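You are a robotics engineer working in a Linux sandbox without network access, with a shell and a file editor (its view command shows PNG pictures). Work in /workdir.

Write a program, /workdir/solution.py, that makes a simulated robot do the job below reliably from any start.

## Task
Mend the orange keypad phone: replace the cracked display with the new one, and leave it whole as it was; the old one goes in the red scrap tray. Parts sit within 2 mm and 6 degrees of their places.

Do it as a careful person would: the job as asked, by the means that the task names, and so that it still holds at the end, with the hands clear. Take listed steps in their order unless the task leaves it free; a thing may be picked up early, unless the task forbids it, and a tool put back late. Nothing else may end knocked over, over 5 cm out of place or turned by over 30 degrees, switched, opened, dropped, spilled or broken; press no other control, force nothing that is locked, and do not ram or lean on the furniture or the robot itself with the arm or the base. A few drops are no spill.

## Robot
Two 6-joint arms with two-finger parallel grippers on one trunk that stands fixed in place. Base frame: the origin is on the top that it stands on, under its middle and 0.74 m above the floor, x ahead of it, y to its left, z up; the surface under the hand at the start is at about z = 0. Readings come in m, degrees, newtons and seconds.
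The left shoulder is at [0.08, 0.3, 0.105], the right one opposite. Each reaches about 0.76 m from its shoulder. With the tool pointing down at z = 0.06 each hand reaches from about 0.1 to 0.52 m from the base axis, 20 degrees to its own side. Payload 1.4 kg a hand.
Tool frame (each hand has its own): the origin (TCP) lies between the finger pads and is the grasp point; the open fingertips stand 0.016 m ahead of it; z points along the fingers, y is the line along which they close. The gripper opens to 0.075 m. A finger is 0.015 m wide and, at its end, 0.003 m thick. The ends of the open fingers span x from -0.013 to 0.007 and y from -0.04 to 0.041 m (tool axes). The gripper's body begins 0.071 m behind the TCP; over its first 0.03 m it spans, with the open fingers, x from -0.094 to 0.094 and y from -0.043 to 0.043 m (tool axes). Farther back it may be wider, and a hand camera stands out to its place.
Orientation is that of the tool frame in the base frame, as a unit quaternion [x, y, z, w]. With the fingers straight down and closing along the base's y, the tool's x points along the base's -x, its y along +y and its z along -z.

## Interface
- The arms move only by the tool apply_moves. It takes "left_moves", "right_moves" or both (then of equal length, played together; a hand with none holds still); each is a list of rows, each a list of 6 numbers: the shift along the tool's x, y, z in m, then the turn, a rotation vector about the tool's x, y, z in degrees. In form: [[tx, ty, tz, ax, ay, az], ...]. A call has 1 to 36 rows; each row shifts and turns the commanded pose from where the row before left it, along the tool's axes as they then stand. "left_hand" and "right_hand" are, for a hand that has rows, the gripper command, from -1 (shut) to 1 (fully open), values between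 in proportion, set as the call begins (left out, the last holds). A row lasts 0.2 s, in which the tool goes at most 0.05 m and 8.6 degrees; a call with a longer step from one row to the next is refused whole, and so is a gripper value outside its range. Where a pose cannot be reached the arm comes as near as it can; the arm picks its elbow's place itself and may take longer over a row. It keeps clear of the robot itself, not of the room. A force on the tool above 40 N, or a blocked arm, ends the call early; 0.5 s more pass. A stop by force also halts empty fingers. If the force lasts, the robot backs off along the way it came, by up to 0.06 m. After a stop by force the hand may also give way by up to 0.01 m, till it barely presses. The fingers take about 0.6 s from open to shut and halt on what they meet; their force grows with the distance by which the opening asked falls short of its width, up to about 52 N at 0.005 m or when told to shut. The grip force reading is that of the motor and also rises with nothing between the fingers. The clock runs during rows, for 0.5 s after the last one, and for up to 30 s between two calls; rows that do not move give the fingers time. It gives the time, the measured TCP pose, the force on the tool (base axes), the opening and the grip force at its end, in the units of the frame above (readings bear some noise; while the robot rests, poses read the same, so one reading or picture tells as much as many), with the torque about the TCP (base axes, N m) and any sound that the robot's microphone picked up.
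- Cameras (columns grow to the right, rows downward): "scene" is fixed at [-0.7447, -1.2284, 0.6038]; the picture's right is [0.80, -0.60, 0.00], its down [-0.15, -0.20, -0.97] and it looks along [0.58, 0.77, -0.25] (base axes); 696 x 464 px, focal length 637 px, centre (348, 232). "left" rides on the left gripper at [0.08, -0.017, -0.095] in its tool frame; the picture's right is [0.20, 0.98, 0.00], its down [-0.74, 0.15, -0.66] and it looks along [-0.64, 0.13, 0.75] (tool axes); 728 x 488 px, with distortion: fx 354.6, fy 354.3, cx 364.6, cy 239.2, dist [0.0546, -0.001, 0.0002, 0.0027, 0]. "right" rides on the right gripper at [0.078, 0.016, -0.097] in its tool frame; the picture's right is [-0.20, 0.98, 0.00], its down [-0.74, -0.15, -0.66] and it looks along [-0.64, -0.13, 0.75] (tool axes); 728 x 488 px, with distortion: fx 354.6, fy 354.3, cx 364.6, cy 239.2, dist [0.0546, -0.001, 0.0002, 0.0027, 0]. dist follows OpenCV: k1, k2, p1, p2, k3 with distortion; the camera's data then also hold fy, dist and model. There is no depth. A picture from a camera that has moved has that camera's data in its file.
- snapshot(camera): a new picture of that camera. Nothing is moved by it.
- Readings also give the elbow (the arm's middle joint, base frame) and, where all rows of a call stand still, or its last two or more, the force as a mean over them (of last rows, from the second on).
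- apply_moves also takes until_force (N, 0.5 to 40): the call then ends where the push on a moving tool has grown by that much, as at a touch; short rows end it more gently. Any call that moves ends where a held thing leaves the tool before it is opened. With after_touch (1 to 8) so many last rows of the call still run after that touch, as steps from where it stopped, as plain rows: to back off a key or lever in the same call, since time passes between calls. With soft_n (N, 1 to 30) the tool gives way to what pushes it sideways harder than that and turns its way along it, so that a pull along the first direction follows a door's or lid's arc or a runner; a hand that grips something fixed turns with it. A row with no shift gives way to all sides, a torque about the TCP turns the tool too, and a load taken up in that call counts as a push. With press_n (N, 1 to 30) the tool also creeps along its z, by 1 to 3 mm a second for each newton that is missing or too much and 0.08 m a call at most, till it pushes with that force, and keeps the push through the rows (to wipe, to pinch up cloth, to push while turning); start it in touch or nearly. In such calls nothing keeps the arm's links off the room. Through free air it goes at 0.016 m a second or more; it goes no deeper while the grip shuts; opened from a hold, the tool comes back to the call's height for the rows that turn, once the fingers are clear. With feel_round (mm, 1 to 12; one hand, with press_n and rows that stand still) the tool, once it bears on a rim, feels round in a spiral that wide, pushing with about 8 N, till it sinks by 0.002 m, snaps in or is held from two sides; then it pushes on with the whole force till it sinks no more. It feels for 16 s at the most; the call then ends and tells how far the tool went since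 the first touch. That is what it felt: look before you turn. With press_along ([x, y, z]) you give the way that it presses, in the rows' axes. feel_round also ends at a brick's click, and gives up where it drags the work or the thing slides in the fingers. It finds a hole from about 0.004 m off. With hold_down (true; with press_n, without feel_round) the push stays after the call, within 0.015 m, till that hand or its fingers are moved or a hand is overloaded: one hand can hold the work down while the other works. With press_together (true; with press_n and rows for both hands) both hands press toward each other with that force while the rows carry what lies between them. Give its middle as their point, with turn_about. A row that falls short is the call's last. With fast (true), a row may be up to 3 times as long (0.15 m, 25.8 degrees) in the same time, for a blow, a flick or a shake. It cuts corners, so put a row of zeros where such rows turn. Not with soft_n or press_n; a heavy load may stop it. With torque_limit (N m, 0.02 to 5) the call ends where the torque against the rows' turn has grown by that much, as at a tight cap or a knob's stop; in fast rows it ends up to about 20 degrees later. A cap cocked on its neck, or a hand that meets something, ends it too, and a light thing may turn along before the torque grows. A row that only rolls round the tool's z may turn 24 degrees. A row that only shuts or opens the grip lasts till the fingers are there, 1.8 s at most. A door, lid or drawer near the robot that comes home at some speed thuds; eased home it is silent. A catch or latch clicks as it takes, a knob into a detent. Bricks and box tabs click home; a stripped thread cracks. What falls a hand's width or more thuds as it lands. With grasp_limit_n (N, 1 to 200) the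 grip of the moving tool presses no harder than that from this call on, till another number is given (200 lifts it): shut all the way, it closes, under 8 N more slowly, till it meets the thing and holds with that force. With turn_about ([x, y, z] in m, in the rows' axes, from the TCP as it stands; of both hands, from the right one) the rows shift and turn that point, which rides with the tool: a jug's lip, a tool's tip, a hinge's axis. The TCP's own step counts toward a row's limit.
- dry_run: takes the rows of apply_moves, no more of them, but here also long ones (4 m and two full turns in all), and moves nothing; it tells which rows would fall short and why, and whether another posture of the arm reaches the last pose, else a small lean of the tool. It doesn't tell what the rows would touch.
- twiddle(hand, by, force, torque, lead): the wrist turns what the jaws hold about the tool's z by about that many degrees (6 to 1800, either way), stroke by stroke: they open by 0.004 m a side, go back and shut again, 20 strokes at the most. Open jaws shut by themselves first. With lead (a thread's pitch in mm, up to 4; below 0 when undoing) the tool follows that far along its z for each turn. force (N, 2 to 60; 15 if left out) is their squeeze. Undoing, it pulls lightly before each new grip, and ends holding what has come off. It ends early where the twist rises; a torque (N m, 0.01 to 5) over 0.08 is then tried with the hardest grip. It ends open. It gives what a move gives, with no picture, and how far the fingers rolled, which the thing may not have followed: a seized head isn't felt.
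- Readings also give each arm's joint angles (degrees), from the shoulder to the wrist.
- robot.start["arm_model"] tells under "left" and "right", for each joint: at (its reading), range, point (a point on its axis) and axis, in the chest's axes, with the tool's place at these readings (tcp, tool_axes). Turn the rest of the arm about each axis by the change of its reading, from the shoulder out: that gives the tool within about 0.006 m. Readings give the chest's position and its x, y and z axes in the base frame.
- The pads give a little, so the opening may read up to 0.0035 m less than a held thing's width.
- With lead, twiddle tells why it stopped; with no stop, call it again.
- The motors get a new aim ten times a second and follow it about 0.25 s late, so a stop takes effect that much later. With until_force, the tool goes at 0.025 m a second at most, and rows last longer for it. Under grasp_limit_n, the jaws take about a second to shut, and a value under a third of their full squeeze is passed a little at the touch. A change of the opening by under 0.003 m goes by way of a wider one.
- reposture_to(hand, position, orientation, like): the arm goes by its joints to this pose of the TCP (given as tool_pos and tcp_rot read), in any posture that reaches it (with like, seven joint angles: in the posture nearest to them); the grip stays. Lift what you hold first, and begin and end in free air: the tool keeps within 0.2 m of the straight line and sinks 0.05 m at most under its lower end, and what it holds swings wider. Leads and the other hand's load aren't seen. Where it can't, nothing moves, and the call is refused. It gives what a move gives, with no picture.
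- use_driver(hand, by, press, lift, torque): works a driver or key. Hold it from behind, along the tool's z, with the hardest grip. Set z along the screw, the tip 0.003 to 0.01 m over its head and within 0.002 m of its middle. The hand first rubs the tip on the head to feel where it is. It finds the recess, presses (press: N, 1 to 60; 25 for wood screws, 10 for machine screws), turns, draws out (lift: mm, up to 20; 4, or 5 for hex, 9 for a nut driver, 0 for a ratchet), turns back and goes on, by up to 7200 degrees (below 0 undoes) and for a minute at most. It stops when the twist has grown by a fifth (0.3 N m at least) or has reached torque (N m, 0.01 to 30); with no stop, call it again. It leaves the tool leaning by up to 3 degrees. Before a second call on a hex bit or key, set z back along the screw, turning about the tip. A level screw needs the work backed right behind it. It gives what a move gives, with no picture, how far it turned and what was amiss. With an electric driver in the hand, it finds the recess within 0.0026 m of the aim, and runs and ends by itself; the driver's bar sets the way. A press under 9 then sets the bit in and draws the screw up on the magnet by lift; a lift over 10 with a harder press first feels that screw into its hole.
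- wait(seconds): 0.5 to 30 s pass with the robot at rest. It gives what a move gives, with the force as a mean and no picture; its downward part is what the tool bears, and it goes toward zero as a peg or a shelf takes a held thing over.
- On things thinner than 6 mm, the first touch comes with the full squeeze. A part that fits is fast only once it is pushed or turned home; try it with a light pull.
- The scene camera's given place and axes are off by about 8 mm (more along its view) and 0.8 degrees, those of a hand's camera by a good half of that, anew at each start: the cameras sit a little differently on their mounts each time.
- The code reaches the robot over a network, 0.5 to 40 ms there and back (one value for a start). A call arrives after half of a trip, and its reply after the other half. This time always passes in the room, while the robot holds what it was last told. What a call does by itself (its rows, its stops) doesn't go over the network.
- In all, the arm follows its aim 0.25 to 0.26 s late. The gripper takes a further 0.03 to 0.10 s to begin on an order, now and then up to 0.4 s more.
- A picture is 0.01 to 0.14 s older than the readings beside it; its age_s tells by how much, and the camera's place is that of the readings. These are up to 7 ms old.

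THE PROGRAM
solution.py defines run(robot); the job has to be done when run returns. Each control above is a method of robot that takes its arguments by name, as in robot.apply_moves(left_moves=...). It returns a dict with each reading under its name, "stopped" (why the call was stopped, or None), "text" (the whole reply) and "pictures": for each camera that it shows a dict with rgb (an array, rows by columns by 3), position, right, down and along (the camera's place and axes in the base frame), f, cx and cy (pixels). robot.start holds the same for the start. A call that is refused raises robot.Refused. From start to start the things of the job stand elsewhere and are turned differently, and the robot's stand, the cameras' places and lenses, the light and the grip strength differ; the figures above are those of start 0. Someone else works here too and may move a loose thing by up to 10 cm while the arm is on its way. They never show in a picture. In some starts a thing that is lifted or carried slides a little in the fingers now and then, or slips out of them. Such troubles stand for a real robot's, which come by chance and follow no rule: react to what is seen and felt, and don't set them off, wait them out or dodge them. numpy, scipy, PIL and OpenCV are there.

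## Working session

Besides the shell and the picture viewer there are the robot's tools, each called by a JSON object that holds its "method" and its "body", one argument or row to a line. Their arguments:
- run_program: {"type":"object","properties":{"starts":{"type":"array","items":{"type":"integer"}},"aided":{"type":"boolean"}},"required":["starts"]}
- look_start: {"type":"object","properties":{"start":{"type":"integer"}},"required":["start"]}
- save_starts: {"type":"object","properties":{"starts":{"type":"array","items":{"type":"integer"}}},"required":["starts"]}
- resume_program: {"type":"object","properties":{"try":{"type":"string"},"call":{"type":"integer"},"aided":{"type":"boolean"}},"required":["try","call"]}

Start 0 reads:
time_s: 0.0
left_tool_pos: [0.3976, 0.297, 0.1252]
left_tcp_rot: [0.0, 1.0, -0.002, -0.012]
left_wrist_force: [0.8, -0.3, 0.0]
left_moment: [0.02, 0.01, -0.01]
left_opening: 0.0749
left_grip_force: 0.1
left_joint angles: [0.4, 26.1, 0.0, 72.6, 82.7, 89.8, 0.4]
left_elbow: [0.1962, 0.2989, 0.3419]
right_tool_pos: [0.3066, -0.297, 0.1253]
right_tcp_rot: [-0.001, 1.0, 0.002, -0.01]
right_wrist_force: [0.3, 0.5, -0.4]
right_moment: [0.01, -0.02, -0.02]
right_opening: 0.0749
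right_grip_force: 0.0
right_joint angles: [0.4, 5.1, 0.0, 99.4, 76.7, 89.8, 0.3]
right_elbow: [0.104, -0.3, 0.3678]
chest position: [-0.0001, 0.0002, 0.1051]
chest axes: [[1.0, 0.0, 0.0], [0.0, 1.0, 0.0], [0.0, 0.0, 1.0]]
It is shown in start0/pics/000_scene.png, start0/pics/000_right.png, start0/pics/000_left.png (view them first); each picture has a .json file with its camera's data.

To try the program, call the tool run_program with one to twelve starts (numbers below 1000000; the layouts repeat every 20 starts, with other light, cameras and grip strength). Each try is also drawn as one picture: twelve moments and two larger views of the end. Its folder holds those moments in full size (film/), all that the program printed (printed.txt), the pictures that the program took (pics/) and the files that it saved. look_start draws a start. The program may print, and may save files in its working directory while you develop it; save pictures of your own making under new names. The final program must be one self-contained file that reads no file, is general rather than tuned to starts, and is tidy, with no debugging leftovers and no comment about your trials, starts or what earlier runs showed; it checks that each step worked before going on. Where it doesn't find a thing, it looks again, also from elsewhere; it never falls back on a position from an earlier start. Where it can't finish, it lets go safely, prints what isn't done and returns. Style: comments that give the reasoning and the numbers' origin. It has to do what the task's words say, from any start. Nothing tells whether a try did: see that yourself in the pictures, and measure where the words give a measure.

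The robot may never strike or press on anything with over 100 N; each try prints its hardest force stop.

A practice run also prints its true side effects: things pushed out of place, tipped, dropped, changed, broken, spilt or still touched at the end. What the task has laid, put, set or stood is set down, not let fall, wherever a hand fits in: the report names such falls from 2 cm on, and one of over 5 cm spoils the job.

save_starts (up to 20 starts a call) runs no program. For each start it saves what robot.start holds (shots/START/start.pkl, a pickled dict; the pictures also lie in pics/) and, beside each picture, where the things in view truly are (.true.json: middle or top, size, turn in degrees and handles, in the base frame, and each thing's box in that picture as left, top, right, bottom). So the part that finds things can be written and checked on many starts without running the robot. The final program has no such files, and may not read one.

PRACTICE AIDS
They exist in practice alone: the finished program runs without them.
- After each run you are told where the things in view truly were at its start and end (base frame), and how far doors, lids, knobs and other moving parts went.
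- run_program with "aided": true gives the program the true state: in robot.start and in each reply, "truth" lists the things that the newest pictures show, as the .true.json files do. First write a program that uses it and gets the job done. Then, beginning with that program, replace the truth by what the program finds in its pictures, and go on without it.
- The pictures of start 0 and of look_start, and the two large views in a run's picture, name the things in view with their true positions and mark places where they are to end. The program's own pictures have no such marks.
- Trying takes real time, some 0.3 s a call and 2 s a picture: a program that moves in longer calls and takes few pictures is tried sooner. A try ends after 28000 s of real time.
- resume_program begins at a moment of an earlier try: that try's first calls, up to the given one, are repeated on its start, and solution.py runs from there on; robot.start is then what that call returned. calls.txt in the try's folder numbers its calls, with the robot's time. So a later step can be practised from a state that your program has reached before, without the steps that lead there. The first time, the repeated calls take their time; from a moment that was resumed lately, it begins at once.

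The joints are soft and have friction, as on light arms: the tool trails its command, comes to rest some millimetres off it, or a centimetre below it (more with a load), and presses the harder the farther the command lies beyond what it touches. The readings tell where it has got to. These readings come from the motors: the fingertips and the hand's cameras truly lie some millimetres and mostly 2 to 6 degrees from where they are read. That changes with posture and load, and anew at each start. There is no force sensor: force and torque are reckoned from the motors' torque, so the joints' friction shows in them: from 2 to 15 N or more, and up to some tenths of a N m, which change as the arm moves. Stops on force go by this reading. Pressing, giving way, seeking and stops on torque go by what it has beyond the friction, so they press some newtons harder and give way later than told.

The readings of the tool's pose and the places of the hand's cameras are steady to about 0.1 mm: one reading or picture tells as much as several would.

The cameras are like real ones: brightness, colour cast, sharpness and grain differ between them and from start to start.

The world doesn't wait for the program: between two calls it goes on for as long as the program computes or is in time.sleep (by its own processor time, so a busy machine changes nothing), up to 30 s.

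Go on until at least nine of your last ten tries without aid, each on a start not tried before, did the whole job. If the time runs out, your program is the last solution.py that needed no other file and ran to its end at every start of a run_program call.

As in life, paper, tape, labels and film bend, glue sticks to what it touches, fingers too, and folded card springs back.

```bash
cd /workdir; ls -laR . | head -50; cat start0/pics/*.json; nproc; free -g; python3 -V; python3 -c "import cv2, scipy, numpy; print(cv2.__version__, scipy.__version__, numpy.__version__)"
```

```text
.:
total 16
drwxr-xr-x  4 agent agent 4096 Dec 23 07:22 .
drwxr-xr-x 22 root  root  4096 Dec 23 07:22 ..
drwxr-xr-x  2 agent agent 4096 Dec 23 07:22 pics
drwxr-xr-x  3 agent agent 4096 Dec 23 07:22 start0

./pics:
total 8
drwxr-xr-x 2 agent agent 4096 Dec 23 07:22 .
drwxr-xr-x 4 agent agent 4096 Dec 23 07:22 ..

./start0:
total 12
drwxr-xr-x 3 agent agent 4096 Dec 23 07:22 .
drwxr-xr-x 4 agent agent 4096 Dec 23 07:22 ..
drwxr-xr-x 2 agent agent 4096 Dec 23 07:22 pics

./start0/pics:
total 1436
drwxr-xr-x 2 agent agent   4096 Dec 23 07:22 .
drwxr-xr-x 3 agent agent   4096 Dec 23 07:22 ..
-rw-r--r-- 1 agent agent    273 Jan  1  1970 000_left.json
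-rw-r--r-- 1 agent agent 500142 Jan  1  1970 000_left.png
-rw-r--r-- 1 agent agent    278 Jan  1  1970 000_right.json
-rw-r--r-- 1 agent agent 431878 Jan  1  1970 000_right.png
-rw-r--r-- 1 agent agent    200 Jan  1  1970 000_scene.json
-rw-r--r-- 1 agent agent 510063 Jan  1  1970 000_scene.png
{"position": [0.32, 0.2804, 0.2219], "right": [-0.2034, 0.9791, 0.0002], "down": [0.7545, 0.1566, 0.6374], "along": [0.6241, 0.1298, -0.7705], "f": 354.6, "cx": 364.6, "cy": 239.2, "fy": 354.3, "dist": [0.0546, -0.001, 0.0002, 0.0027, 0], "model": "radial", "age_s": 0.072}{"position": [0.2309, -0.2817, 0.2234], "right": [0.2005, 0.9797, -0.0024], "down": [0.7541, -0.1528, 0.6388], "along": [0.6255, -0.1298, -0.7694], "f": 354.6, "cx": 364.6, "cy": 239.2, "fy": 354.3, "dist": [0.0546, -0.001, 0.0002, 0.0027, 0], "model": "radial", "age_s": 0.064}{"position": [-0.7447, -1.2284, 0.6038], "right": [0.7983, -0.6022, 0.0], "down": [-0.1508, -0.1999, -0.9681], "along": [0.5831, 0.7729, -0.2504], "f": 637.4, "cx": 348.0, "cy": 232.0, "age_s": 0.093}2
               total        used        free      shared  buff/cache   available
Mem:               3           0           3           0           0           3
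Swap:              0           0           0
Python 3.13.15
4.12.0 1.16.1 2.3.5
```

View /workdir/start0/pics/000_scene.png

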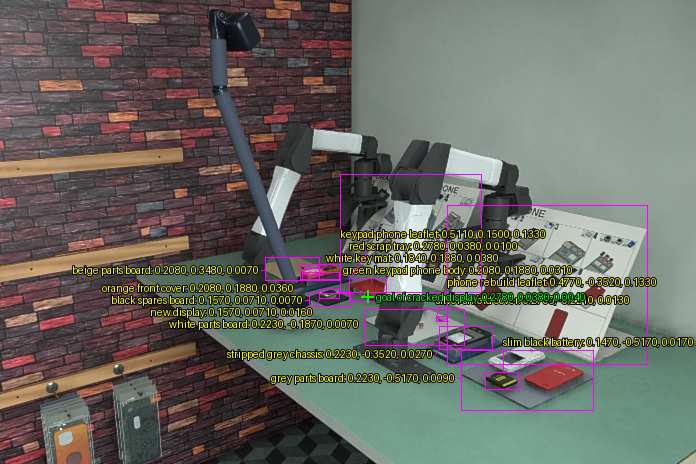

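View /workdir/start0/pics/000_right.png

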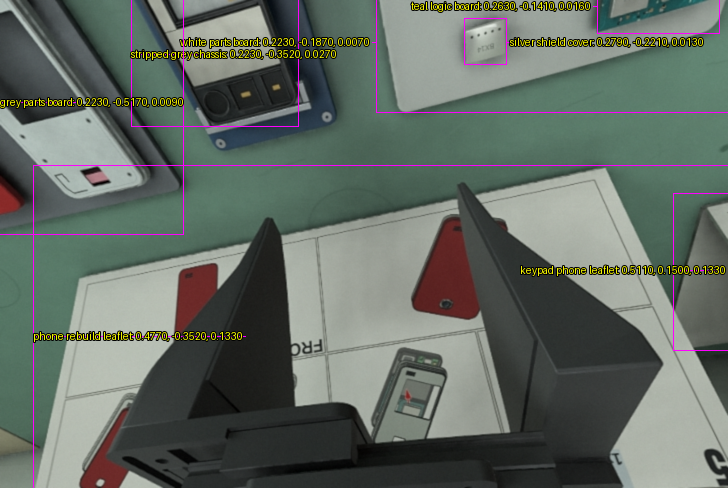

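View /workdir/start0/pics/000_left.png

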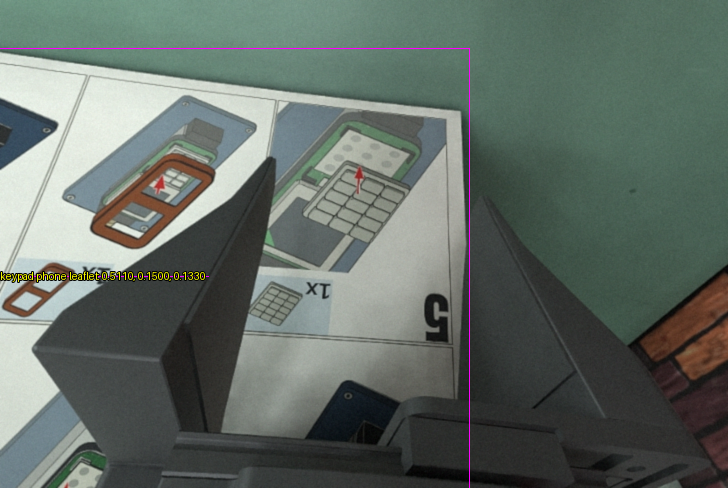

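{"method": "save_starts", "body": {
  "starts": [0,1,2,3,4,5,6,7,8,9,10,11,12,13,14,15,16,17,18,19]
}}

```text
shots/0: start.pkl, pics/000_scene.true.json, pics/000_right.true.json, pics/000_left.true.json
shots/1: start.pkl, pics/000_scene.true.json, pics/000_right.true.json, pics/000_left.true.json
shots/2: start.pkl, pics/000_scene.true.json, pics/000_right.true.json, pics/000_left.true.json
shots/3: start.pkl, pics/000_scene.true.json, pics/000_right.true.json, pics/000_left.true.json
shots/4: start.pkl, pics/000_scene.true.json, pics/000_right.true.json, pics/000_left.true.json
shots/5: start.pkl, pics/000_scene.true.json, pics/000_right.true.json, pics/000_left.true.json
shots/6: start.pkl, pics/000_scene.true.json, pics/000_right.true.json, pics/000_left.true.json
shots/7: start.pkl, pics/000_scene.true.json, pics/000_right.true.json, pics/000_left.true.json
shots/8: start.pkl, pics/000_scene.true.json, pics/000_right.true.json, pics/000_left.true.json
shots/9: start.pkl, pics/000_scene.true.json, pics/000_right.true.json, pics/000_left.true.json
shots/10: start.pkl, pics/000_scene.true.json, pics/000_right.true.json, pics/000_left.true.json
shots/11: start.pkl, pics/000_scene.true.json, pics/000_right.true.json, pics/000_left.true.json
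shots/12: start.pkl, pics/000_scene.true.json, pics/000_right.true.json, pics/000_left.true.json
shots/13: start.pkl, pics/000_scene.true.json, pics/000_right.true.json, pics/000_left.true.json
shots/14: start.pkl, pics/000_scene.true.json, pics/000_right.true.json, pics/000_left.true.json
shots/15: start.pkl, pics/000_scene.true.json, pics/000_right.true.json, pics/000_left.true.json
shots/16: start.pkl, pics/000_scene.true.json, pics/000_right.true.json, pics/000_left.true.json
shots/17: start.pkl, pics/000_scene.true.json, pics/000_right.true.json, pics/000_left.true.json
shots/18: start.pkl, pics/000_scene.true.json, pics/000_right.true.json, pics/000_left.true.json
shots/19: start.pkl, pics/000_scene.true.json, pics/000_right.true.json, pics/000_left.true.json
```

```bash
cd /workdir; ls -R shots/0; cat shots/0/pics/000_scene.true.json; echo; python3 -c "
import pickle
d=pickle.load(open('shots/0/start.pkl','rb'))
for k,v in d.items():
    if k=='pictures':
        for c,p in v.items(): print(c,{a:(b if a!='rgb' else b.shape) for a,b in p.items()})
    else: print(k,repr(v))
"
```

```text
shots/0:
pics
start.pkl

shots/0/pics:
000_left.json
000_left.png
000_left.true.json
000_right.json
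000_right.png
000_right.true.json
000_scene.json
000_scene.png
000_scene.true.json
{"time_s": 0.0, "things": [{"name": "new display", "centre": [0.157, 0.071, 0.016], "size": [0.034, 0.042, 0.004], "yaw": -86.0, "tilt": 0, "foot_top_z": [0.014, 0.018], "box": [319, 289, 339, 298]}, {"name": "white key mat", "centre": [0.184, 0.188, 0.038], "size": [0.036, 0.044, 0.007], "yaw": -90.0, "tilt": 0, "foot_top_z": [0.035, 0.042], "box": [304, 268, 322, 274]}, {"name": "green keypad phone body", "centre": [0.208, 0.188, 0.031], "size": [0.046, 0.108, 0.01], "yaw": -90.0, "tilt": 0, "foot_top_z": [0.026, 0.037], "box": [302, 272, 339, 280]}, {"name": "orange front cover", "centre": [0.208, 0.188, 0.036], "size": [0.05, 0.112, 0.01], "yaw": -90.0, "tilt": 0, "foot_top_z": [0.031, 0.041], "box": [300, 264, 340, 279]}, {"name": "scrap tray", "top": [0.278, 0.038, 0.004], "size": [0.104, 0.084], "yaw": -90.0}, {"name": "silver shield cover", "centre": [0.279, -0.221, 0.013], "size": [0.02, 0.016, 0.003], "yaw": -90.0, "tilt": 0, "foot_top_z": [0.012, 0.015], "box": [436, 316, 446, 321]}, {"name": "stripped grey chassis", "centre": [0.223, -0.352, 0.027], "size": [0.055, 0.115, 0.006], "yaw": -90.0, "tilt": 0, "foot_top_z": [0.024, 0.03], "box": [439, 326, 492, 349]}, {"name": "phone rebuild leaflet", "centre": [0.477, -0.352, 0.133], "size": [0.42, 0.193, 0.265], "yaw": -90.0, "tilt": 0, "foot_top_z": [0.0, 0.265], "box": [447, 205, 647, 364]}, {"name": "white parts board", "centre": [0.223, -0.187, 0.007], "size": [0.17, 0.17, 0.014], "yaw": -90.0, "tilt": 0, "foot_top_z": [0.0, 0.014], "box": [365, 309, 464, 345]}, {"name": "keypad phone leaflet", "centre": [0.511, 0.15, 0.133], "size": [0.42, 0.193, 0.265], "yaw": -85.0, "tilt": 0, "foot_top_z": [0.0, 0.265], "box": [340, 174, 481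, 292]}, {"name": "teal logic board", "centre": [0.263, -0.141, 0.016], "size": [0.049, 0.054, 0.004], "yaw": -90.0, "tilt": 0, "foot_top_z": [0.014, 0.018]}, {"name": "beige parts board", "centre": [0.208, 0.348, 0.007], "size": [0.16, 0.15, 0.014], "yaw": -90.0, "tilt": 0, "foot_top_z": [0.0, 0.014], "box": [265, 257, 319, 280]}, {"name": "grey parts board", "centre": [0.223, -0.517, 0.009], "size": [0.17, 0.2, 0.018], "yaw": -90.0, "tilt": 0, "foot_top_z": [0.0, 0.018], "box": [461, 350, 593, 410]}, {"name": "slim black battery", "centre": [0.147, -0.517, 0.017], "size": [0.04, 0.046, 0.006], "yaw": 0.0, "tilt": 0, "foot_top_z": [0.014, 0.02], "box": [485, 372, 518, 389]}, {"name": "red scrap tray", "centre": [0.278, 0.038, 0.01], "size": [0.11, 0.09, 0.02], "yaw": -90.0, "tilt": 0, "foot_top_z": [0.0, 0.02], "box": [349, 278, 386, 301]}, {"name": "black spares board", "centre": [0.157, 0.071, 0.007], "size": [0.08, 0.08, 0.014], "yaw": -86.0, "tilt": 0, "foot_top_z": [0.0, 0.014], "box": [309, 293, 350, 306]}]}
stopped None
text 'time_s: 0.0\nleft_tool_pos: [0.3976, 0.297, 0.1252]\nleft_tcp_rot: [0.0, 1.0, -0.002, -0.012]\nleft_wrist_force: [0.8, -0.3, 0.0]\nleft_moment: [0.02, 0.01, -0.01]\nleft_opening: 0.0749\nleft_grip_force: 0.1\nleft_joint angles: [0.4, 26.1, 0.0, 72.6, 82.7, 89.8, 0.4]\nleft_elbow: [0.1962, 0.2989, 0.3419]\nright_tool_pos: [0.3066, -0.297, 0.1253]\nright_tcp_rot: [-0.001, 1.0, 0.002, -0.01]\nright_wrist_force: [0.3, 0.5, -0.4]\nright_moment: [0.01, -0.02, -0.02]\nright_opening: 0.0749\nright_grip_force: 0.0\nright_joint angles: [0.4, 5.1, 0.0, 99.4, 76.7, 89.8, 0.3]\nright_elbow: [0.104, -0.3, 0.3678]\nchest position: [-0.0001, 0.0002, 0.1051]\nchest axes: [[1.0, 0.0, 0.0], [0.0, 1.0, 0.0], [0.0, 0.0, 1.0]]'
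time_s 0.0
left_tool_pos [0.3976, 0.297, 0.1252]
left_tcp_rot [0.0, 1.0, -0.002, -0.012]
left_wrist_force [0.8, -0.3, 0.0]
left_moment [0.02, 0.01, -0.01]
left_opening 0.0749
left_grip_force 0.1
left_joint angles [0.4, 26.1, 0.0, 72.6, 82.7, 89.8, 0.4]
left_elbow [0.1962, 0.2989, 0.3419]
right_tool_pos [0.3066, -0.297, 0.1253]
right_tcp_rot [-0.001, 1.0, 0.002, -0.01]
right_wrist_force [0.3, 0.5, -0.4]
right_moment [0.01, -0.02, -0.02]
right_opening 0.0749
right_grip_force 0.0
right_joint angles [0.4, 5.1, 0.0, 99.4, 76.7, 89.8, 0.3]
right_elbow [0.104, -0.3, 0.3678]
chest position [-0.0001, 0.0002, 0.1051]
chest axes [[1.0, 0.0, 0.0], [0.0, 1.0, 0.0], [0.0, 0.0, 1.0]]
scene {'position': array([-0.7447, -1.2284,  0.6038]), 'right': array([ 0.7983, -0.6022,  0.    ]), 'down': array([-0.1508, -0.1999, -0.9681]), 'along': array([ 0.5831,  0.7729, -0.2504]), 'f': 637.4, 'cx': 348.0, 'cy': 232.0, 'age_s': 0.093, 'rgb': (464, 696, 3)}
right {'position': array([ 0.2309, -0.2817,  0.2234]), 'right': array([ 0.2005,  0.9797, -0.0024]), 'down': array([ 0.7541, -0.1528,  0.6388]), 'along': array([ 0.6255, -0.1298, -0.7694]), 'f': 354.6, 'cx': 364.6, 'cy': 239.2, 'fy': 354.3, 'dist': array([ 0.0546, -0.001 ,  0.0002,  0.0027,  0.    ]), 'model': 'radial', 'age_s': 0.064, 'rgb': (488, 728, 3)}
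left {'position': array([0.32  , 0.2804, 0.2219]), 'right': array([-2.034e-01,  9.791e-01,  2.000e-04]), 'down': array([0.7545, 0.1566, 0.6374]), 'along': array([ 0.6241,  0.1298, -0.7705]), 'f': 354.6, 'cx': 364.6, 'cy': 239.2, 'fy': 354.3, 'dist': array([ 0.0546, -0.001 ,  0.0002,  0.0027,  0.    ]), 'model': 'radial', 'age_s': 0.072, 'rgb': (488, 728, 3)}
arm_model {'left': {'at': [0.38, 26.06, 0.0, 72.63, 82.66, 89.75, 0.35], 'range': [[-148.0, 173.0], [-88.0, 118.0], [0.0, 0.0], [2.0, 175.0], [-88.0, 88.0], [2.0, 178.0], [-118.0, 118.0]], 'point': [[0.06, 0.3, -0.0409], [0.08, 0.2998, 0.0], [0.08, 0.2998, 0.0], [0.196, 0.2991, 0.2372], [0.4472, 0.2974, 0.2595], [0.485, 0.2972, 0.1846], [0.4446, 0.2973, 0.1502]], 'axis': [[0.0, 0.0, -1.0], [0.0066, 1.0, 0.0], [0.0, 0.0, 0.0], [0.0066, 1.0, 0.0], [0.0066, 1.0, 0.0], [0.9997, -0.0066, -0.0235], [0.0236, 0.0042, 0.9997]], 'slides': [False, False, False, False, False, False, False], 'tcp': [0.3976, 0.2968, 0.0203], 'tool_axes': [[-0.9997, 0.0005, 0.0236], [0.0004, 1.0, -0.0042], [-0.0236, -0.0042, -0.9997]]}, 'right': {'at': [0.43, 5.15, 0.0, 99.38, 76.72, 89.8, 0.35], 'range': [[-148.0, 173.0], [-88.0, 118.0], [0.0, 0.0], [2.0, 175.0], [-88.0, 88.0], [2.0, 178.0], [-118.0, 118.0]], 'point': [[0.06, -0.3, -0.0409], [0.08, -0.2998, 0.0], [0.08, -0.2998, 0.0], [0.1037, -0.2996, 0.263], [0.3559, -0.2977, 0.2596], [0.3938, -0.2975, 0.1848], [0.3535, -0.2977, 0.1503]], 'axis': [[0.0, 0.0, 1.0], [-0.0076, 1.0, 0.0], [0.0, 0.0, 0.0], [-0.0076, 1.0, 0.0], [-0.0076, 1.0, 0.0], [-0.9997, -0.0076, 0.0218], [-0.0218, 0.0034, -0.9998]], 'slides': [False, False, False, False, False, False, False], 'tcp': [0.3067, -0.2973, 0.0203], 'tool_axes': [[-0.9998, -0.0015, 0.0218], [-0.0014, 1.0, 0.0034], [-0.0218, 0.0034, -0.9998]]}}
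```

View /workdir/shots/0/pics/000_scene.png

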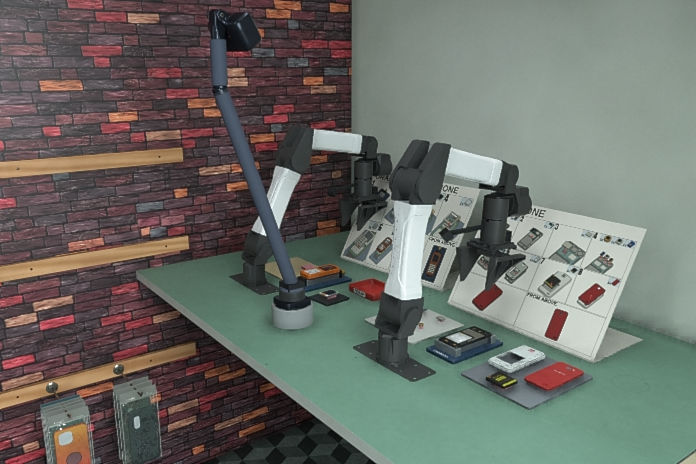

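```bash
cd /workdir; python3 -c "
import json,pickle,numpy as np
for s in range(20):
    T={}
    for c in ['scene','left','right']:
        for t in json.load(open(f'shots/{s}/pics/000_{c}.true.json'))['things']: T[t['name']]=t
    d=pickle.load(open(f'shots/{s}/start.pkl','rb'))
    print(s,'L',d['left_tool_pos'],'R',d['right_tool_pos'],'cam',d['pictures']['scene']['position'], d['chest position'])
    for n in ['orange front cover','white key mat','new display','black spares board','red scrap tray','beige parts board','keypad phone leaflet','white parts board','stripped grey chassis']:
        if n in T: print('    ',n,T[n]['centre'],T[n]['yaw'], T[n]['size'] if s<2 else '')
    print('    other', [n for n in T if n not in ['orange front cover','white key mat','new display','black spares board','red scrap tray','beige parts board','keypad phone leaflet','white parts board','stripped grey chassis']] if s<4 else '')
"

```

```text
0 L [0.3976, 0.297, 0.1252] R [0.3066, -0.297, 0.1253] cam [-0.7447 -1.2284  0.6038] [-0.0001, 0.0002, 0.1051]
     orange front cover [0.208, 0.188, 0.036] -90.0 [0.05, 0.112, 0.01]
     white key mat [0.184, 0.188, 0.038] -90.0 [0.036, 0.044, 0.007]
     new display [0.157, 0.071, 0.016] -86.0 [0.034, 0.042, 0.004]
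     black spares board [0.157, 0.071, 0.007] -86.0 [0.08, 0.08, 0.014]
     red scrap tray [0.278, 0.038, 0.01] -90.0 [0.11, 0.09, 0.02]
     beige parts board [0.208, 0.348, 0.007] -90.0 [0.16, 0.15, 0.014]
     keypad phone leaflet [0.511, 0.15, 0.133] -85.0 [0.42, 0.193, 0.265]
     white parts board [0.223, -0.187, 0.007] -90.0 [0.17, 0.17, 0.014]
     stripped grey chassis [0.223, -0.352, 0.027] -90.0 [0.055, 0.115, 0.006]
    other ['green keypad phone body', 'scrap tray', 'silver shield cover', 'phone rebuild leaflet', 'teal logic board', 'grey parts board', 'slim black battery']
1 L [0.397, 0.2974, 0.1163] R [0.398, -0.2971, 0.1205] cam [-0.3348 -0.5567  0.566 ] [0.0, -0.0001, 0.1051]
     orange front cover [0.308, 0.338, 0.036] -90.0 [0.05, 0.112, 0.01]
     white key mat [0.284, 0.338, 0.038] -90.0 [0.036, 0.044, 0.007]
     new display [0.199, 0.208, 0.016] -104.0 [0.034, 0.042, 0.004]
     black spares board [0.199, 0.208, 0.007] -104.0 [0.08, 0.08, 0.014]
     red scrap tray [0.361, 0.193, 0.01] 78.0 [0.11, 0.09, 0.02]
     beige parts board [0.308, 0.498, 0.007] -90.0 [0.16, 0.15, 0.014]
     keypad phone leaflet [0.576, 0.354, 0.133] -96.0 [0.42, 0.193, 0.265]
     stripped grey chassis [0.323, -0.202, 0.027] -90.0 [0.055, 0.115, 0.006]
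    other ['green keypad phone body', 'steel display retainer', 'cracked display', 'scrap tray', 'grey parts board', 'phone rebuild leaflet', 'silver shield cover', 'round gold buzzer motor']
2 L [0.3991, 0.2969, 0.1184] R [0.3972, -0.2974, 0.1211] cam [-0.1396 -0.4697  0.8421] [-0.0, -0.0002, 0.1049]
     orange front cover [0.258, 0.188, 0.036] -90.0 
     white key mat [0.234, 0.188, 0.038] -90.0 
     new display [0.165, 0.096, 0.016] -107.0 
     beige parts board [0.258, 0.348, 0.007] -90.0 
     keypad phone leaflet [0.538, 0.23, 0.133] -90.0 
     white parts board [0.273, -0.187, 0.007] -90.0 
     stripped grey chassis [0.273, -0.352, 0.027] -90.0 
    other ['green keypad phone body', 'cracked display', 'scrap tray', 'phone rebuild leaflet', 'teal logic board', 'square camera module', 'blue earphone socket', 'green port board', 'grey parts board']
3 L [0.3963, 0.2969, 0.114] R [0.3977, -0.2968, 0.121] cam [-0.3569 -0.6405  0.3395] [-0.0, 0.0, 0.1049]
     orange front cover [0.258, 0.288, 0.036] -90.0 
     white key mat [0.234, 0.288, 0.038] -90.0 
     new display [0.149, 0.2, 0.016] -99.0 
     red scrap tray [0.328, 0.138, 0.01] -90.0 
     beige parts board [0.258, 0.448, 0.007] -90.0 
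     keypad phone leaflet [0.529, 0.296, 0.133] -83.0 
     white parts board [0.273, -0.087, 0.007] -90.0 
     stripped grey chassis [0.273, -0.252, 0.027] -90.0 
    other ['green keypad phone body', 'cracked display', 'scrap tray', 'phone rebuild leaflet', 'grey parts board', 'slim black battery', 'square camera module', 'teal logic board']
4 L [0.3966, 0.2971, 0.1165] R [0.3973, -0.2969, 0.1217] cam [-0.2447 -0.7001  0.3666] [0.0001, -0.0, 0.1051]
     orange front cover [0.308, 0.238, 0.036] -90.0 
     white key mat [0.284, 0.238, 0.038] -90.0 
     new display [0.193, 0.126, 0.016] -80.0 
     beige parts board [0.308, 0.398, 0.007] -90.0 
     keypad phone leaflet [0.54, 0.333, 0.133] -91.0 
     white parts board [0.323, -0.137, 0.007] -90.0 
     stripped grey chassis [0.323, -0.302, 0.027] -90.0 
    other 
5 L [0.3038, 0.2981, 0.144] R [0.3052, -0.2979, 0.1269] cam [-0.1107  0.1606  1.0748] [0.0001, 0.0001, 0.105]
     orange front cover [0.208, 0.238, 0.036] -90.0 
     white key mat [0.184, 0.238, 0.038] -90.0 
     new display [0.128, 0.148, 0.016] -103.0 
     beige parts board [0.208, 0.398, 0.007] -90.0 
     keypad phone leaflet [0.451, 0.35, 0.133] -89.0 
     white parts board [0.223, -0.137, 0.007] -90.0 
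     stripped grey chassis [0.223, -0.302, 0.027] -90.0 
    other 
6 L [0.397, 0.297, 0.1041] R [0.398, -0.2971, 0.1205] cam [ 0.0627 -0.0322  0.9425] [0.0, -0.0001, 0.1051]
     orange front cover [0.308, 0.188, 0.036] -90.0 
     white key mat [0.284, 0.188, 0.038] -90.0 
     new display [0.248, 0.011, 0.016] -69.0 
     beige parts board [0.308, 0.348, 0.007] -90.0 
     white parts board [0.323, -0.187, 0.007] -90.0 
     stripped grey chassis [0.323, -0.352, 0.027] -90.0 
    other 
7 L [0.3981, 0.2968, 0.1132] R [0.3976, -0.297, 0.1196] cam [-0.2892 -0.6396  0.4692] [-0.0, -0.0002, 0.105]
     orange front cover [0.308, 0.238, 0.036] -90.0 
     white key mat [0.284, 0.238, 0.038] -90.0 
     new display [0.198, 0.114, 0.016] -94.0 
     black spares board [0.198, 0.114, 0.007] -94.0 
     red scrap tray [0.378, 0.088, 0.01] -90.0 
     beige parts board [0.308, 0.398, 0.007] -90.0 
     keypad phone leaflet [0.551, 0.3, 0.133] -94.0 
     white parts board [0.323, -0.137, 0.007] -90.0 
     stripped grey chassis [0.323, -0.302, 0.027] -90.0 
    other 
8 L [0.3963, 0.2966, 0.113] R [0.3978, -0.297, 0.1199] cam [-0.0178 -0.0676  1.0317] [0.0001, 0.0001, 0.1051]
     orange front cover [0.258, 0.288, 0.036] -90.0 
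     white key mat [0.234, 0.288, 0.038] -90.0 
     new display [0.146, 0.183, 0.016] -115.0 
     red scrap tray [0.322, 0.167, 0.01] 161.0 
     beige parts board [0.258, 0.448, 0.007] -90.0 
     keypad phone leaflet [0.549, 0.193, 0.133] -86.0 
     white parts board [0.273, -0.087, 0.007] -90.0 
     stripped grey chassis [0.273, -0.252, 0.027] -90.0 
    other 
9 L [0.3993, 0.2972, 0.1195] R [0.3976, -0.2972, 0.1216] cam [-0.3225 -0.69    0.9891] [0.0, 0.0, 0.105]
     orange front cover [0.308, 0.238, 0.036] -90.0 
     white key mat [0.284, 0.238, 0.038] -90.0 
     new display [0.262, 0.059, 0.016] -115.0 
     red scrap tray [0.378, 0.088, 0.01] -90.0 
     beige parts board [0.308, 0.398, 0.007] -90.0 
     keypad phone leaflet [0.56, 0.252, 0.133] -94.0 
     white parts board [0.323, -0.137, 0.007] -90.0 
     stripped grey chassis [0.323, -0.302, 0.027] -90.0 
    other 
10 L [0.3972, 0.297, 0.1136] R [0.398, -0.297, 0.1202] cam [-0.4679 -0.504   0.4064] [0.0, -0.0, 0.1051]
     orange front cover [0.258, 0.188, 0.036] -90.0 
     white key mat [0.234, 0.188, 0.038] -90.0 
     new display [0.186, 0.041, 0.016] -118.0 
     red scrap tray [0.328, 0.038, 0.01] -90.0 
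     beige parts board [0.258, 0.348, 0.007] -90.0 
     keypad phone leaflet [0.544, 0.206, 0.133] -96.0 
     white parts board [0.273, -0.187, 0.007] -90.0 
     stripped grey chassis [0.273, -0.352, 0.027] -90.0 
    other 
11 L [0.3986, 0.2973, 0.1157] R [0.3972, -0.2967, 0.121] cam [-0.3416 -0.511   0.5096] [-0.0001, -0.0001, 0.1049]
     orange front cover [0.258, 0.188, 0.036] -90.0 
     white key mat [0.234, 0.188, 0.038] -90.0 
     new display [0.207, -0.012, 0.016] -80.0 
     red scrap tray [0.328, 0.038, 0.01] -90.0 
     beige parts board [0.258, 0.348, 0.007] -90.0 
     keypad phone leaflet [0.521, 0.091, 0.133] -94.0 
     white parts board [0.273, -0.187, 0.007] -90.0 
     stripped grey chassis [0.273, -0.352, 0.027] -90.0 
    other 
12 L [0.3988, 0.299, 0.1169] R [0.3977, -0.2969, 0.1193] cam [-0.3098 -0.6162  0.3548] [-0.0, 0.0, 0.105]
     orange front cover [0.308, 0.188, 0.036] -90.0 
     white key mat [0.284, 0.188, 0.038] -90.0 
     new display [0.257, 0.083, 0.016] -63.0 
     black spares board [0.257, 0.083, 0.007] -63.0 
     beige parts board [0.308, 0.348, 0.007] -90.0 
     keypad phone leaflet [0.589, 0.188, 0.133] -93.0 
     white parts board [0.323, -0.187, 0.007] -90.0 
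     stripped grey chassis [0.323, -0.352, 0.027] -90.0 
    other 
13 L [0.3978, 0.2967, 0.1129] R [0.3983, -0.2973, 0.12] cam [-0.2542 -0.6457  0.4958] [0.0, 0.0001, 0.1052]
     orange front cover [0.258, 0.188, 0.036] -90.0 
     white key mat [0.234, 0.188, 0.038] -90.0 
     new display [0.201, 0.046, 0.016] -85.0 
     black spares board [0.201, 0.046, 0.007] -85.0 
     red scrap tray [0.328, 0.038, 0.01] -90.0 
     beige parts board [0.258, 0.348, 0.007] -90.0 
     keypad phone leaflet [0.511, 0.254, 0.133] -89.0 
     white parts board [0.273, -0.187, 0.007] -90.0 
     stripped grey chassis [0.273, -0.352, 0.027] -90.0 
    other 
14 L [0.3968, 0.2974, 0.1135] R [0.3974, -0.2971, 0.1202] cam [-0.4146 -0.5148  0.3782] [0.0, -0.0001, 0.1051]
     orange front cover [0.308, 0.288, 0.036] -90.0 
     white key mat [0.284, 0.288, 0.038] -90.0 
     new display [0.255, 0.128, 0.016] -73.0 
     red scrap tray [0.378, 0.138, 0.01] -90.0 
     beige parts board [0.308, 0.448, 0.007] -90.0 
     keypad phone leaflet [0.588, 0.349, 0.133] -98.0 
     stripped grey chassis [0.323, -0.252, 0.027] -90.0 
    other 
15 L [0.3987, 0.2969, 0.1106] R [0.3978, -0.2969, 0.1197] cam [-0.246  -0.5935  0.5368] [-0.0002, -0.0001, 0.1048]
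     orange front cover [0.308, 0.238, 0.036] -90.0 
     white key mat [0.284, 0.238, 0.038] -90.0 
     new display [0.225, 0.126, 0.016] -81.0 
     red scrap tray [0.378, 0.088, 0.01] -90.0 
     beige parts board [0.308, 0.398, 0.007] -90.0 
     keypad phone leaflet [0.598, 0.22, 0.133] -84.0 
     white parts board [0.323, -0.137, 0.007] -90.0 
     stripped grey chassis [0.323, -0.302, 0.027] -90.0 
    other 
16 L [0.3966, 0.2969, 0.1138] R [0.3981, -0.2967, 0.1207] cam [-0.3606 -0.6353  0.3697] [-0.0, -0.0, 0.1053]
     orange front cover [0.258, 0.188, 0.036] -90.0 
     white key mat [0.234, 0.188, 0.038] -90.0 
     new display [0.149, 0.057, 0.016] -120.0 
     black spares board [0.149, 0.057, 0.007] -120.0 
     red scrap tray [0.328, 0.038, 0.01] -90.0 
     beige parts board [0.258, 0.348, 0.007] -90.0 
     keypad phone leaflet [0.568, 0.12, 0.133] -91.0 
     white parts board [0.273, -0.187, 0.007] -90.0 
     stripped grey chassis [0.273, -0.352, 0.027] -90.0 
    other 
17 L [0.3972, 0.2968, 0.1134] R [0.398, -0.2969, 0.12] cam [-0.7746 -1.78    0.6508] [0.0001, -0.0001, 0.105]
     orange front cover [0.258, 0.288, 0.036] -90.0 
     new display [0.207, 0.083, 0.016] -88.0 
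     black spares board [0.207, 0.083, 0.007] -88.0 
     red scrap tray [0.337, 0.185, 0.01] 117.0 
     beige parts board [0.258, 0.448, 0.007] -90.0 
     keypad phone leaflet [0.548, 0.242, 0.133] -86.0 
     white parts board [0.273, -0.087, 0.007] -90.0 
     stripped grey chassis [0.273, -0.252, 0.027] -90.0 
    other 
18 L [0.3968, 0.2971, 0.1036] R [0.3983, -0.2969, 0.1202] cam [-0.3909 -0.5769  0.4408] [-0.0, -0.0, 0.1051]
     orange front cover [0.308, 0.338, 0.036] -90.0 
     white key mat [0.284, 0.338, 0.038] -90.0 
     new display [0.188, 0.247, 0.016] -98.0 
     black spares board [0.188, 0.247, 0.007] -98.0 
     red scrap tray [0.363, 0.241, 0.01] -179.0 
     beige parts board [0.308, 0.498, 0.007] -90.0 
     keypad phone leaflet [0.552, 0.306, 0.133] -94.0 
     stripped grey chassis [0.323, -0.202, 0.027] -90.0 
    other 
19 L [0.3975, 0.2972, 0.1094] R [0.3982, -0.297, 0.1184] cam [-0.2729 -0.6796  0.3812] [0.0, -0.0001, 0.105]
     orange front cover [0.258, 0.288, 0.036] -90.0 
     white key mat [0.234, 0.288, 0.038] -90.0 
     new display [0.199, 0.172, 0.016] -95.0 
     black spares board [0.199, 0.172, 0.007] -95.0 
     red scrap tray [0.323, 0.182, 0.01] -71.0 
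     beige parts board [0.258, 0.448, 0.007] -90.0 
     keypad phone leaflet [0.523, 0.228, 0.133] -91.0 
     white parts board [0.273, -0.087, 0.007] -90.0 
     stripped grey chassis [0.273, -0.252, 0.027] -90.0 
    other 
```

```bash
cd /workdir; mkdir -p v; python3 -c "
import cv2,numpy as np
ims=[cv2.imread(f'shots/{s}/pics/000_scene.png') for s in range(20)]
print([i.shape for i in ims])
for k in range(2):
    rows=[np.hstack([cv2.resize(ims[k*10+r*3+c],(600,400)) if r*3+c<10 else np.zeros((400,600,3),np.uint8) for c in range(3)]) for r in range(4)]
    cv2.imwrite(f'v/scenes{k}.jpg',np.vstack(rows))
"

```

```text
[(464, 696, 3), (464, 696, 3), (464, 696, 3), (464, 696, 3), (464, 696, 3), (464, 696, 3), (464, 696, 3), (464, 696, 3), (464, 696, 3), (464, 696, 3), (464, 696, 3), (464, 696, 3), (464, 696, 3), (464, 696, 3), (464, 696, 3), (464, 696, 3), (464, 696, 3), (464, 696, 3), (464, 696, 3), (464, 696, 3)]
```

View /workdir/v/scenes0.jpg

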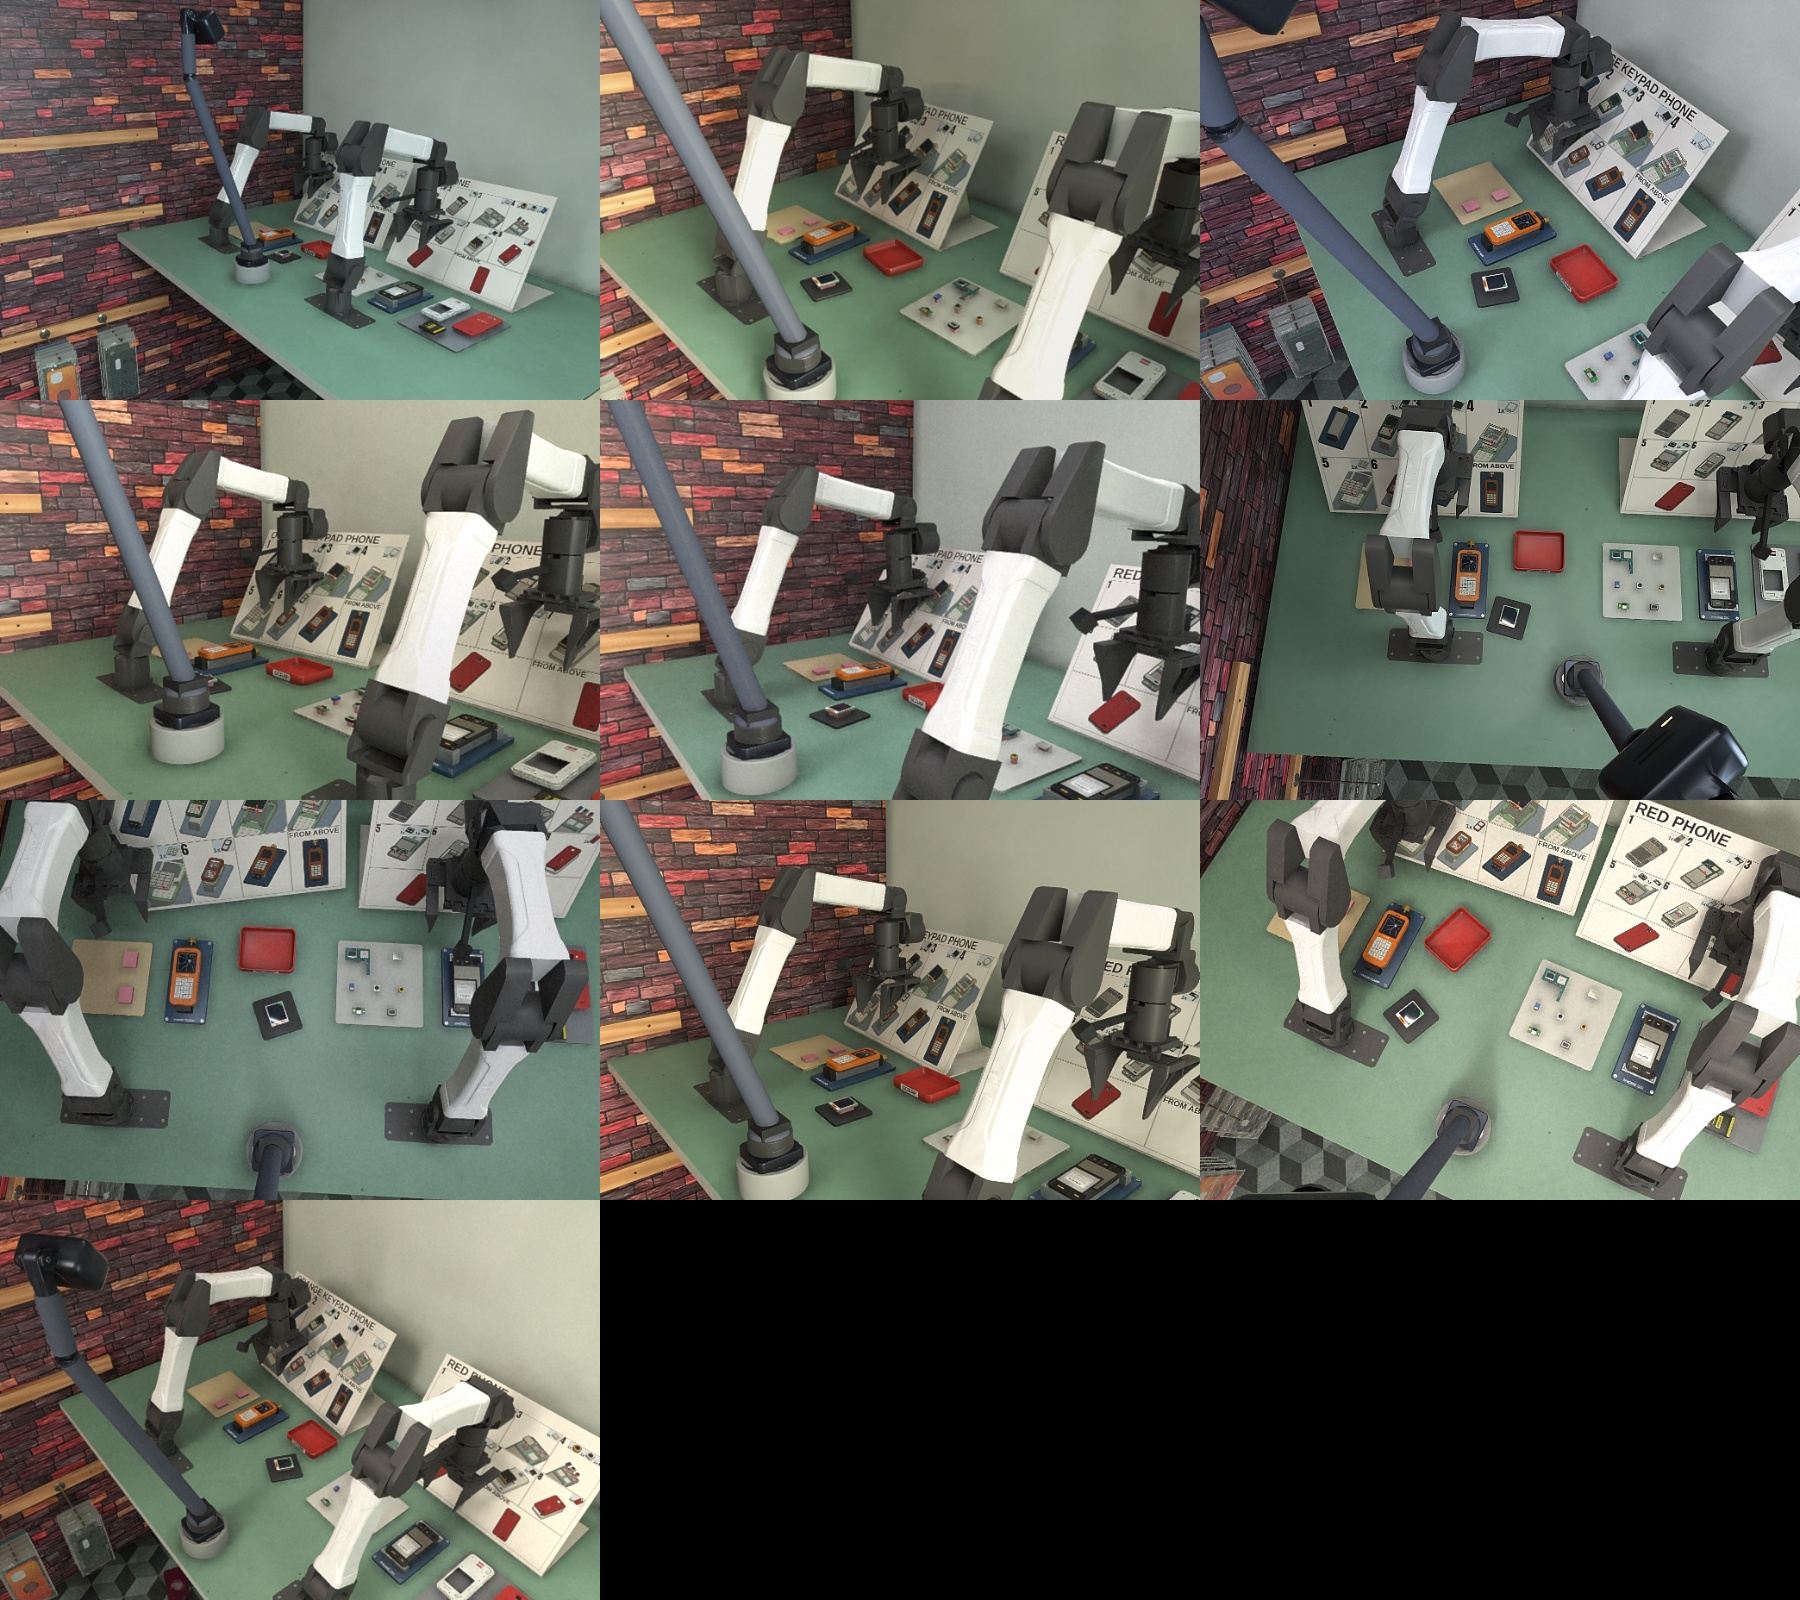

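```bash
cd /workdir; cat shots/1/pics/000_scene.true.json | python3 -c "
import json,sys
for t in json.load(sys.stdin)['things']: print(t)" | grep -v -E "grey|teal|silver|buzzer|rebuild"
```

```text
{'name': 'new display', 'centre': [0.199, 0.208, 0.016], 'size': [0.034, 0.042, 0.004], 'yaw': -104.0, 'tilt': 0, 'foot_top_z': [0.014, 0.018], 'box': [246, 316, 277, 334]}
{'name': 'white key mat', 'centre': [0.284, 0.338, 0.038], 'size': [0.036, 0.044, 0.007], 'yaw': -90.0, 'tilt': 0, 'foot_top_z': [0.035, 0.042], 'box': [242, 265, 269, 277]}
{'name': 'green keypad phone body', 'centre': [0.308, 0.338, 0.031], 'size': [0.046, 0.108, 0.01], 'yaw': -90.0, 'tilt': 0, 'foot_top_z': [0.026, 0.037], 'box': [242, 268, 294, 286]}
{'name': 'steel display retainer', 'centre': [0.329, 0.338, 0.037], 'size': [0.04, 0.053, 0.005], 'yaw': -90.0, 'tilt': 0, 'foot_top_z': [0.034, 0.039]}
{'name': 'orange front cover', 'centre': [0.308, 0.338, 0.036], 'size': [0.05, 0.112, 0.01], 'yaw': -90.0, 'tilt': 0, 'foot_top_z': [0.031, 0.041], 'box': [236, 255, 295, 284]}
{'name': 'cracked display', 'centre': [0.332, 0.338, 0.036], 'size': [0.034, 0.042, 0.004], 'yaw': -90.0, 'tilt': 0, 'foot_top_z': [0.034, 0.039], 'box': [266, 259, 287, 268]}
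{'name': 'scrap tray', 'top': [0.361, 0.193, 0.004], 'size': [0.104, 0.084], 'yaw': 78.0}
{'name': 'red scrap tray', 'centre': [0.361, 0.193, 0.01], 'size': [0.11, 0.09, 0.02], 'yaw': 78.0, 'tilt': 0, 'foot_top_z': [0.0, 0.02], 'box': [305, 277, 375, 321]}
{'name': 'keypad phone leaflet', 'centre': [0.576, 0.354, 0.133], 'size': [0.42, 0.193, 0.265], 'yaw': -96.0, 'tilt': 0, 'foot_top_z': [0.0, 0.265], 'box': [272, 113, 463, 292]}
{'name': 'black spares board', 'centre': [0.199, 0.208, 0.007], 'size': [0.08, 0.08, 0.014], 'yaw': -104.0, 'tilt': 0, 'foot_top_z': [0.0, 0.014], 'box': [232, 314, 293, 350]}
{'name': 'beige parts board', 'centre': [0.308, 0.498, 0.007], 'size': [0.16, 0.15, 0.014], 'yaw': -90.0, 'tilt': 0, 'foot_top_z': [0.0, 0.014], 'box': [191, 238, 270, 284]}
```

```bash
cd /workdir; mkdir -p dev; cat > dev/lib0.py <<'EOF'
import numpy as np, cv2, pickle, time
from scipy.spatial.transform import Rotation as Rot
np.set_printoptions(precision=4, suppress=True, linewidth=160)
DOWN = np.diag([-1.0, 1.0, -1.0])
def Rz(a): return Rot.from_euler('z', a, degrees=True).as_matrix()
def Ry(a): return Rot.from_euler('y', a, degrees=True).as_matrix()
def Rx(a): return Rot.from_euler('x', a, degrees=True).as_matrix()
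class Arm:
    def __init__(s, robot, side='left'):
        s.r = robot; s.side = side; s.last = robot.start; s.log = []
        s.cp, s.cR = s.pose()
    def pose(s):
        return np.array(s.last[s.side+'_tool_pos']), Rot.from_quat(s.last[s.side+'_tcp_rot']).as_matrix()
    def rows(s, p0, R0, p, R, step=0.03, ang=7.0):
        rv = Rot.from_matrix(R0.T@R).as_rotvec(degrees=True)
        n = int(max(1, np.ceil(np.linalg.norm(p-p0)/step), np.ceil(np.linalg.norm(rv)/ang)))
        out = []
        for i in range(n):
            Ri = R0@Rot.from_rotvec(rv*i/n, degrees=True).as_matrix()
            out.append([float(v) for v in (*(Ri.T@(p-p0)/n), *(rv/n))])
        return out
    def call(s, rows, grip=None, **kw):
        a = {s.side+'_moves': rows}
        if grip is not None: a[s.side+'_hand'] = grip
        s.last = s.r.apply_moves(**a, **kw)
        return s.last
    def go(s, p, R=None, grip=None, step=0.03, pad=0, **kw):
        p = np.array(p, float); R = s.cR if R is None else R
        s.call(s.rows(s.cp, s.cR, p, R, step)+[[0]*6]*pad, grip, **kw)
        s.cp, s.cR = p, R
        s.show()
    def show(s, tag=''):
        p, R = s.pose(); l = s.last
        print(tag, 't', l['time_s'], 'cmd', s.cp, 'err', (p-s.cp)*1000, 'rerr', Rot.from_matrix(R@s.cR.T).as_rotvec(degrees=True).round(2), 'F', l[s.side+'_wrist_force'], 'op', l[s.side+'_opening'], l[s.side+'_grip_force'], l['stopped'])
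    def snap(s, name, cam=None):
        cam = cam or s.side
        r = s.r.snapshot(camera=cam)
        pic = r['pictures'][cam]
        cv2.imwrite(name+'.png', pic['rgb'][..., ::-1])
        pickle.dump(dict(pic=pic, last={k: v for k, v in s.last.items() if k != 'pictures'}, snap={k: v for k, v in r.items() if k != 'pictures'}), open(name+'.pkl', 'wb'))
        return pic
EOF
cat > dev/e1.py <<'EOF'
def run(robot):
    print([m for m in dir(robot) if not m.startswith('_')])
    A = Arm(robot)
    T = {t['name']: t for t in robot.start['truth']} if isinstance(robot.start['truth'], list) else robot.start['truth']
    print(T.keys())
    ph = np.array([0.258, 0.188, 0.036])
    A.go([0.33, 0.23, 0.25], DOWN)
    print(A.last['text']); print(A.last.keys(), A.last.get('pictures', {}).keys())
    A.go([0.33, 0.23, 0.25], Ry(-20)@DOWN); A.snap('a_leaf1')
    A.go([0.30, 0.16, 0.22], Ry(-35)@DOWN); A.snap('a_leaf2')
    A.go([0.36, 0.10, 0.25], Ry(-10)@DOWN); A.snap('a_leaf3')
    A.go([0.36, 0.28, 0.25], Ry(-10)@DOWN); A.snap('a_leaf4')
    A.go([0.26, 0.188, 0.15], DOWN); A.snap('a_ph1')
    A.go([0.29, 0.188, 0.10], DOWN); A.snap('a_ph2')
    A.go([0.29, 0.188, 0.07], DOWN); A.snap('a_ph3')
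    A.go([0.29, 0.188, 0.07], DOWN, grip=-1, pad=4); A.snap('a_ph4')
    A.go([0.26, 0.188, 0.09], Ry(35)@DOWN, grip=1); A.snap('a_ph5')
    A.go([0.26, 0.188, 0.08], Rz(80)@DOWN); A.snap('a_ph6')
    A.go([0.28, 0.348, 0.08], DOWN); A.snap('a_ph7')
    A.go([0.20, 0.096, 0.08], Rz(-20)@DOWN); A.snap('a_ph8')
    print(A.last['text'])
EOF
cat dev/lib0.py dev/e1.py > solution.py
```

```text
(no output)
```

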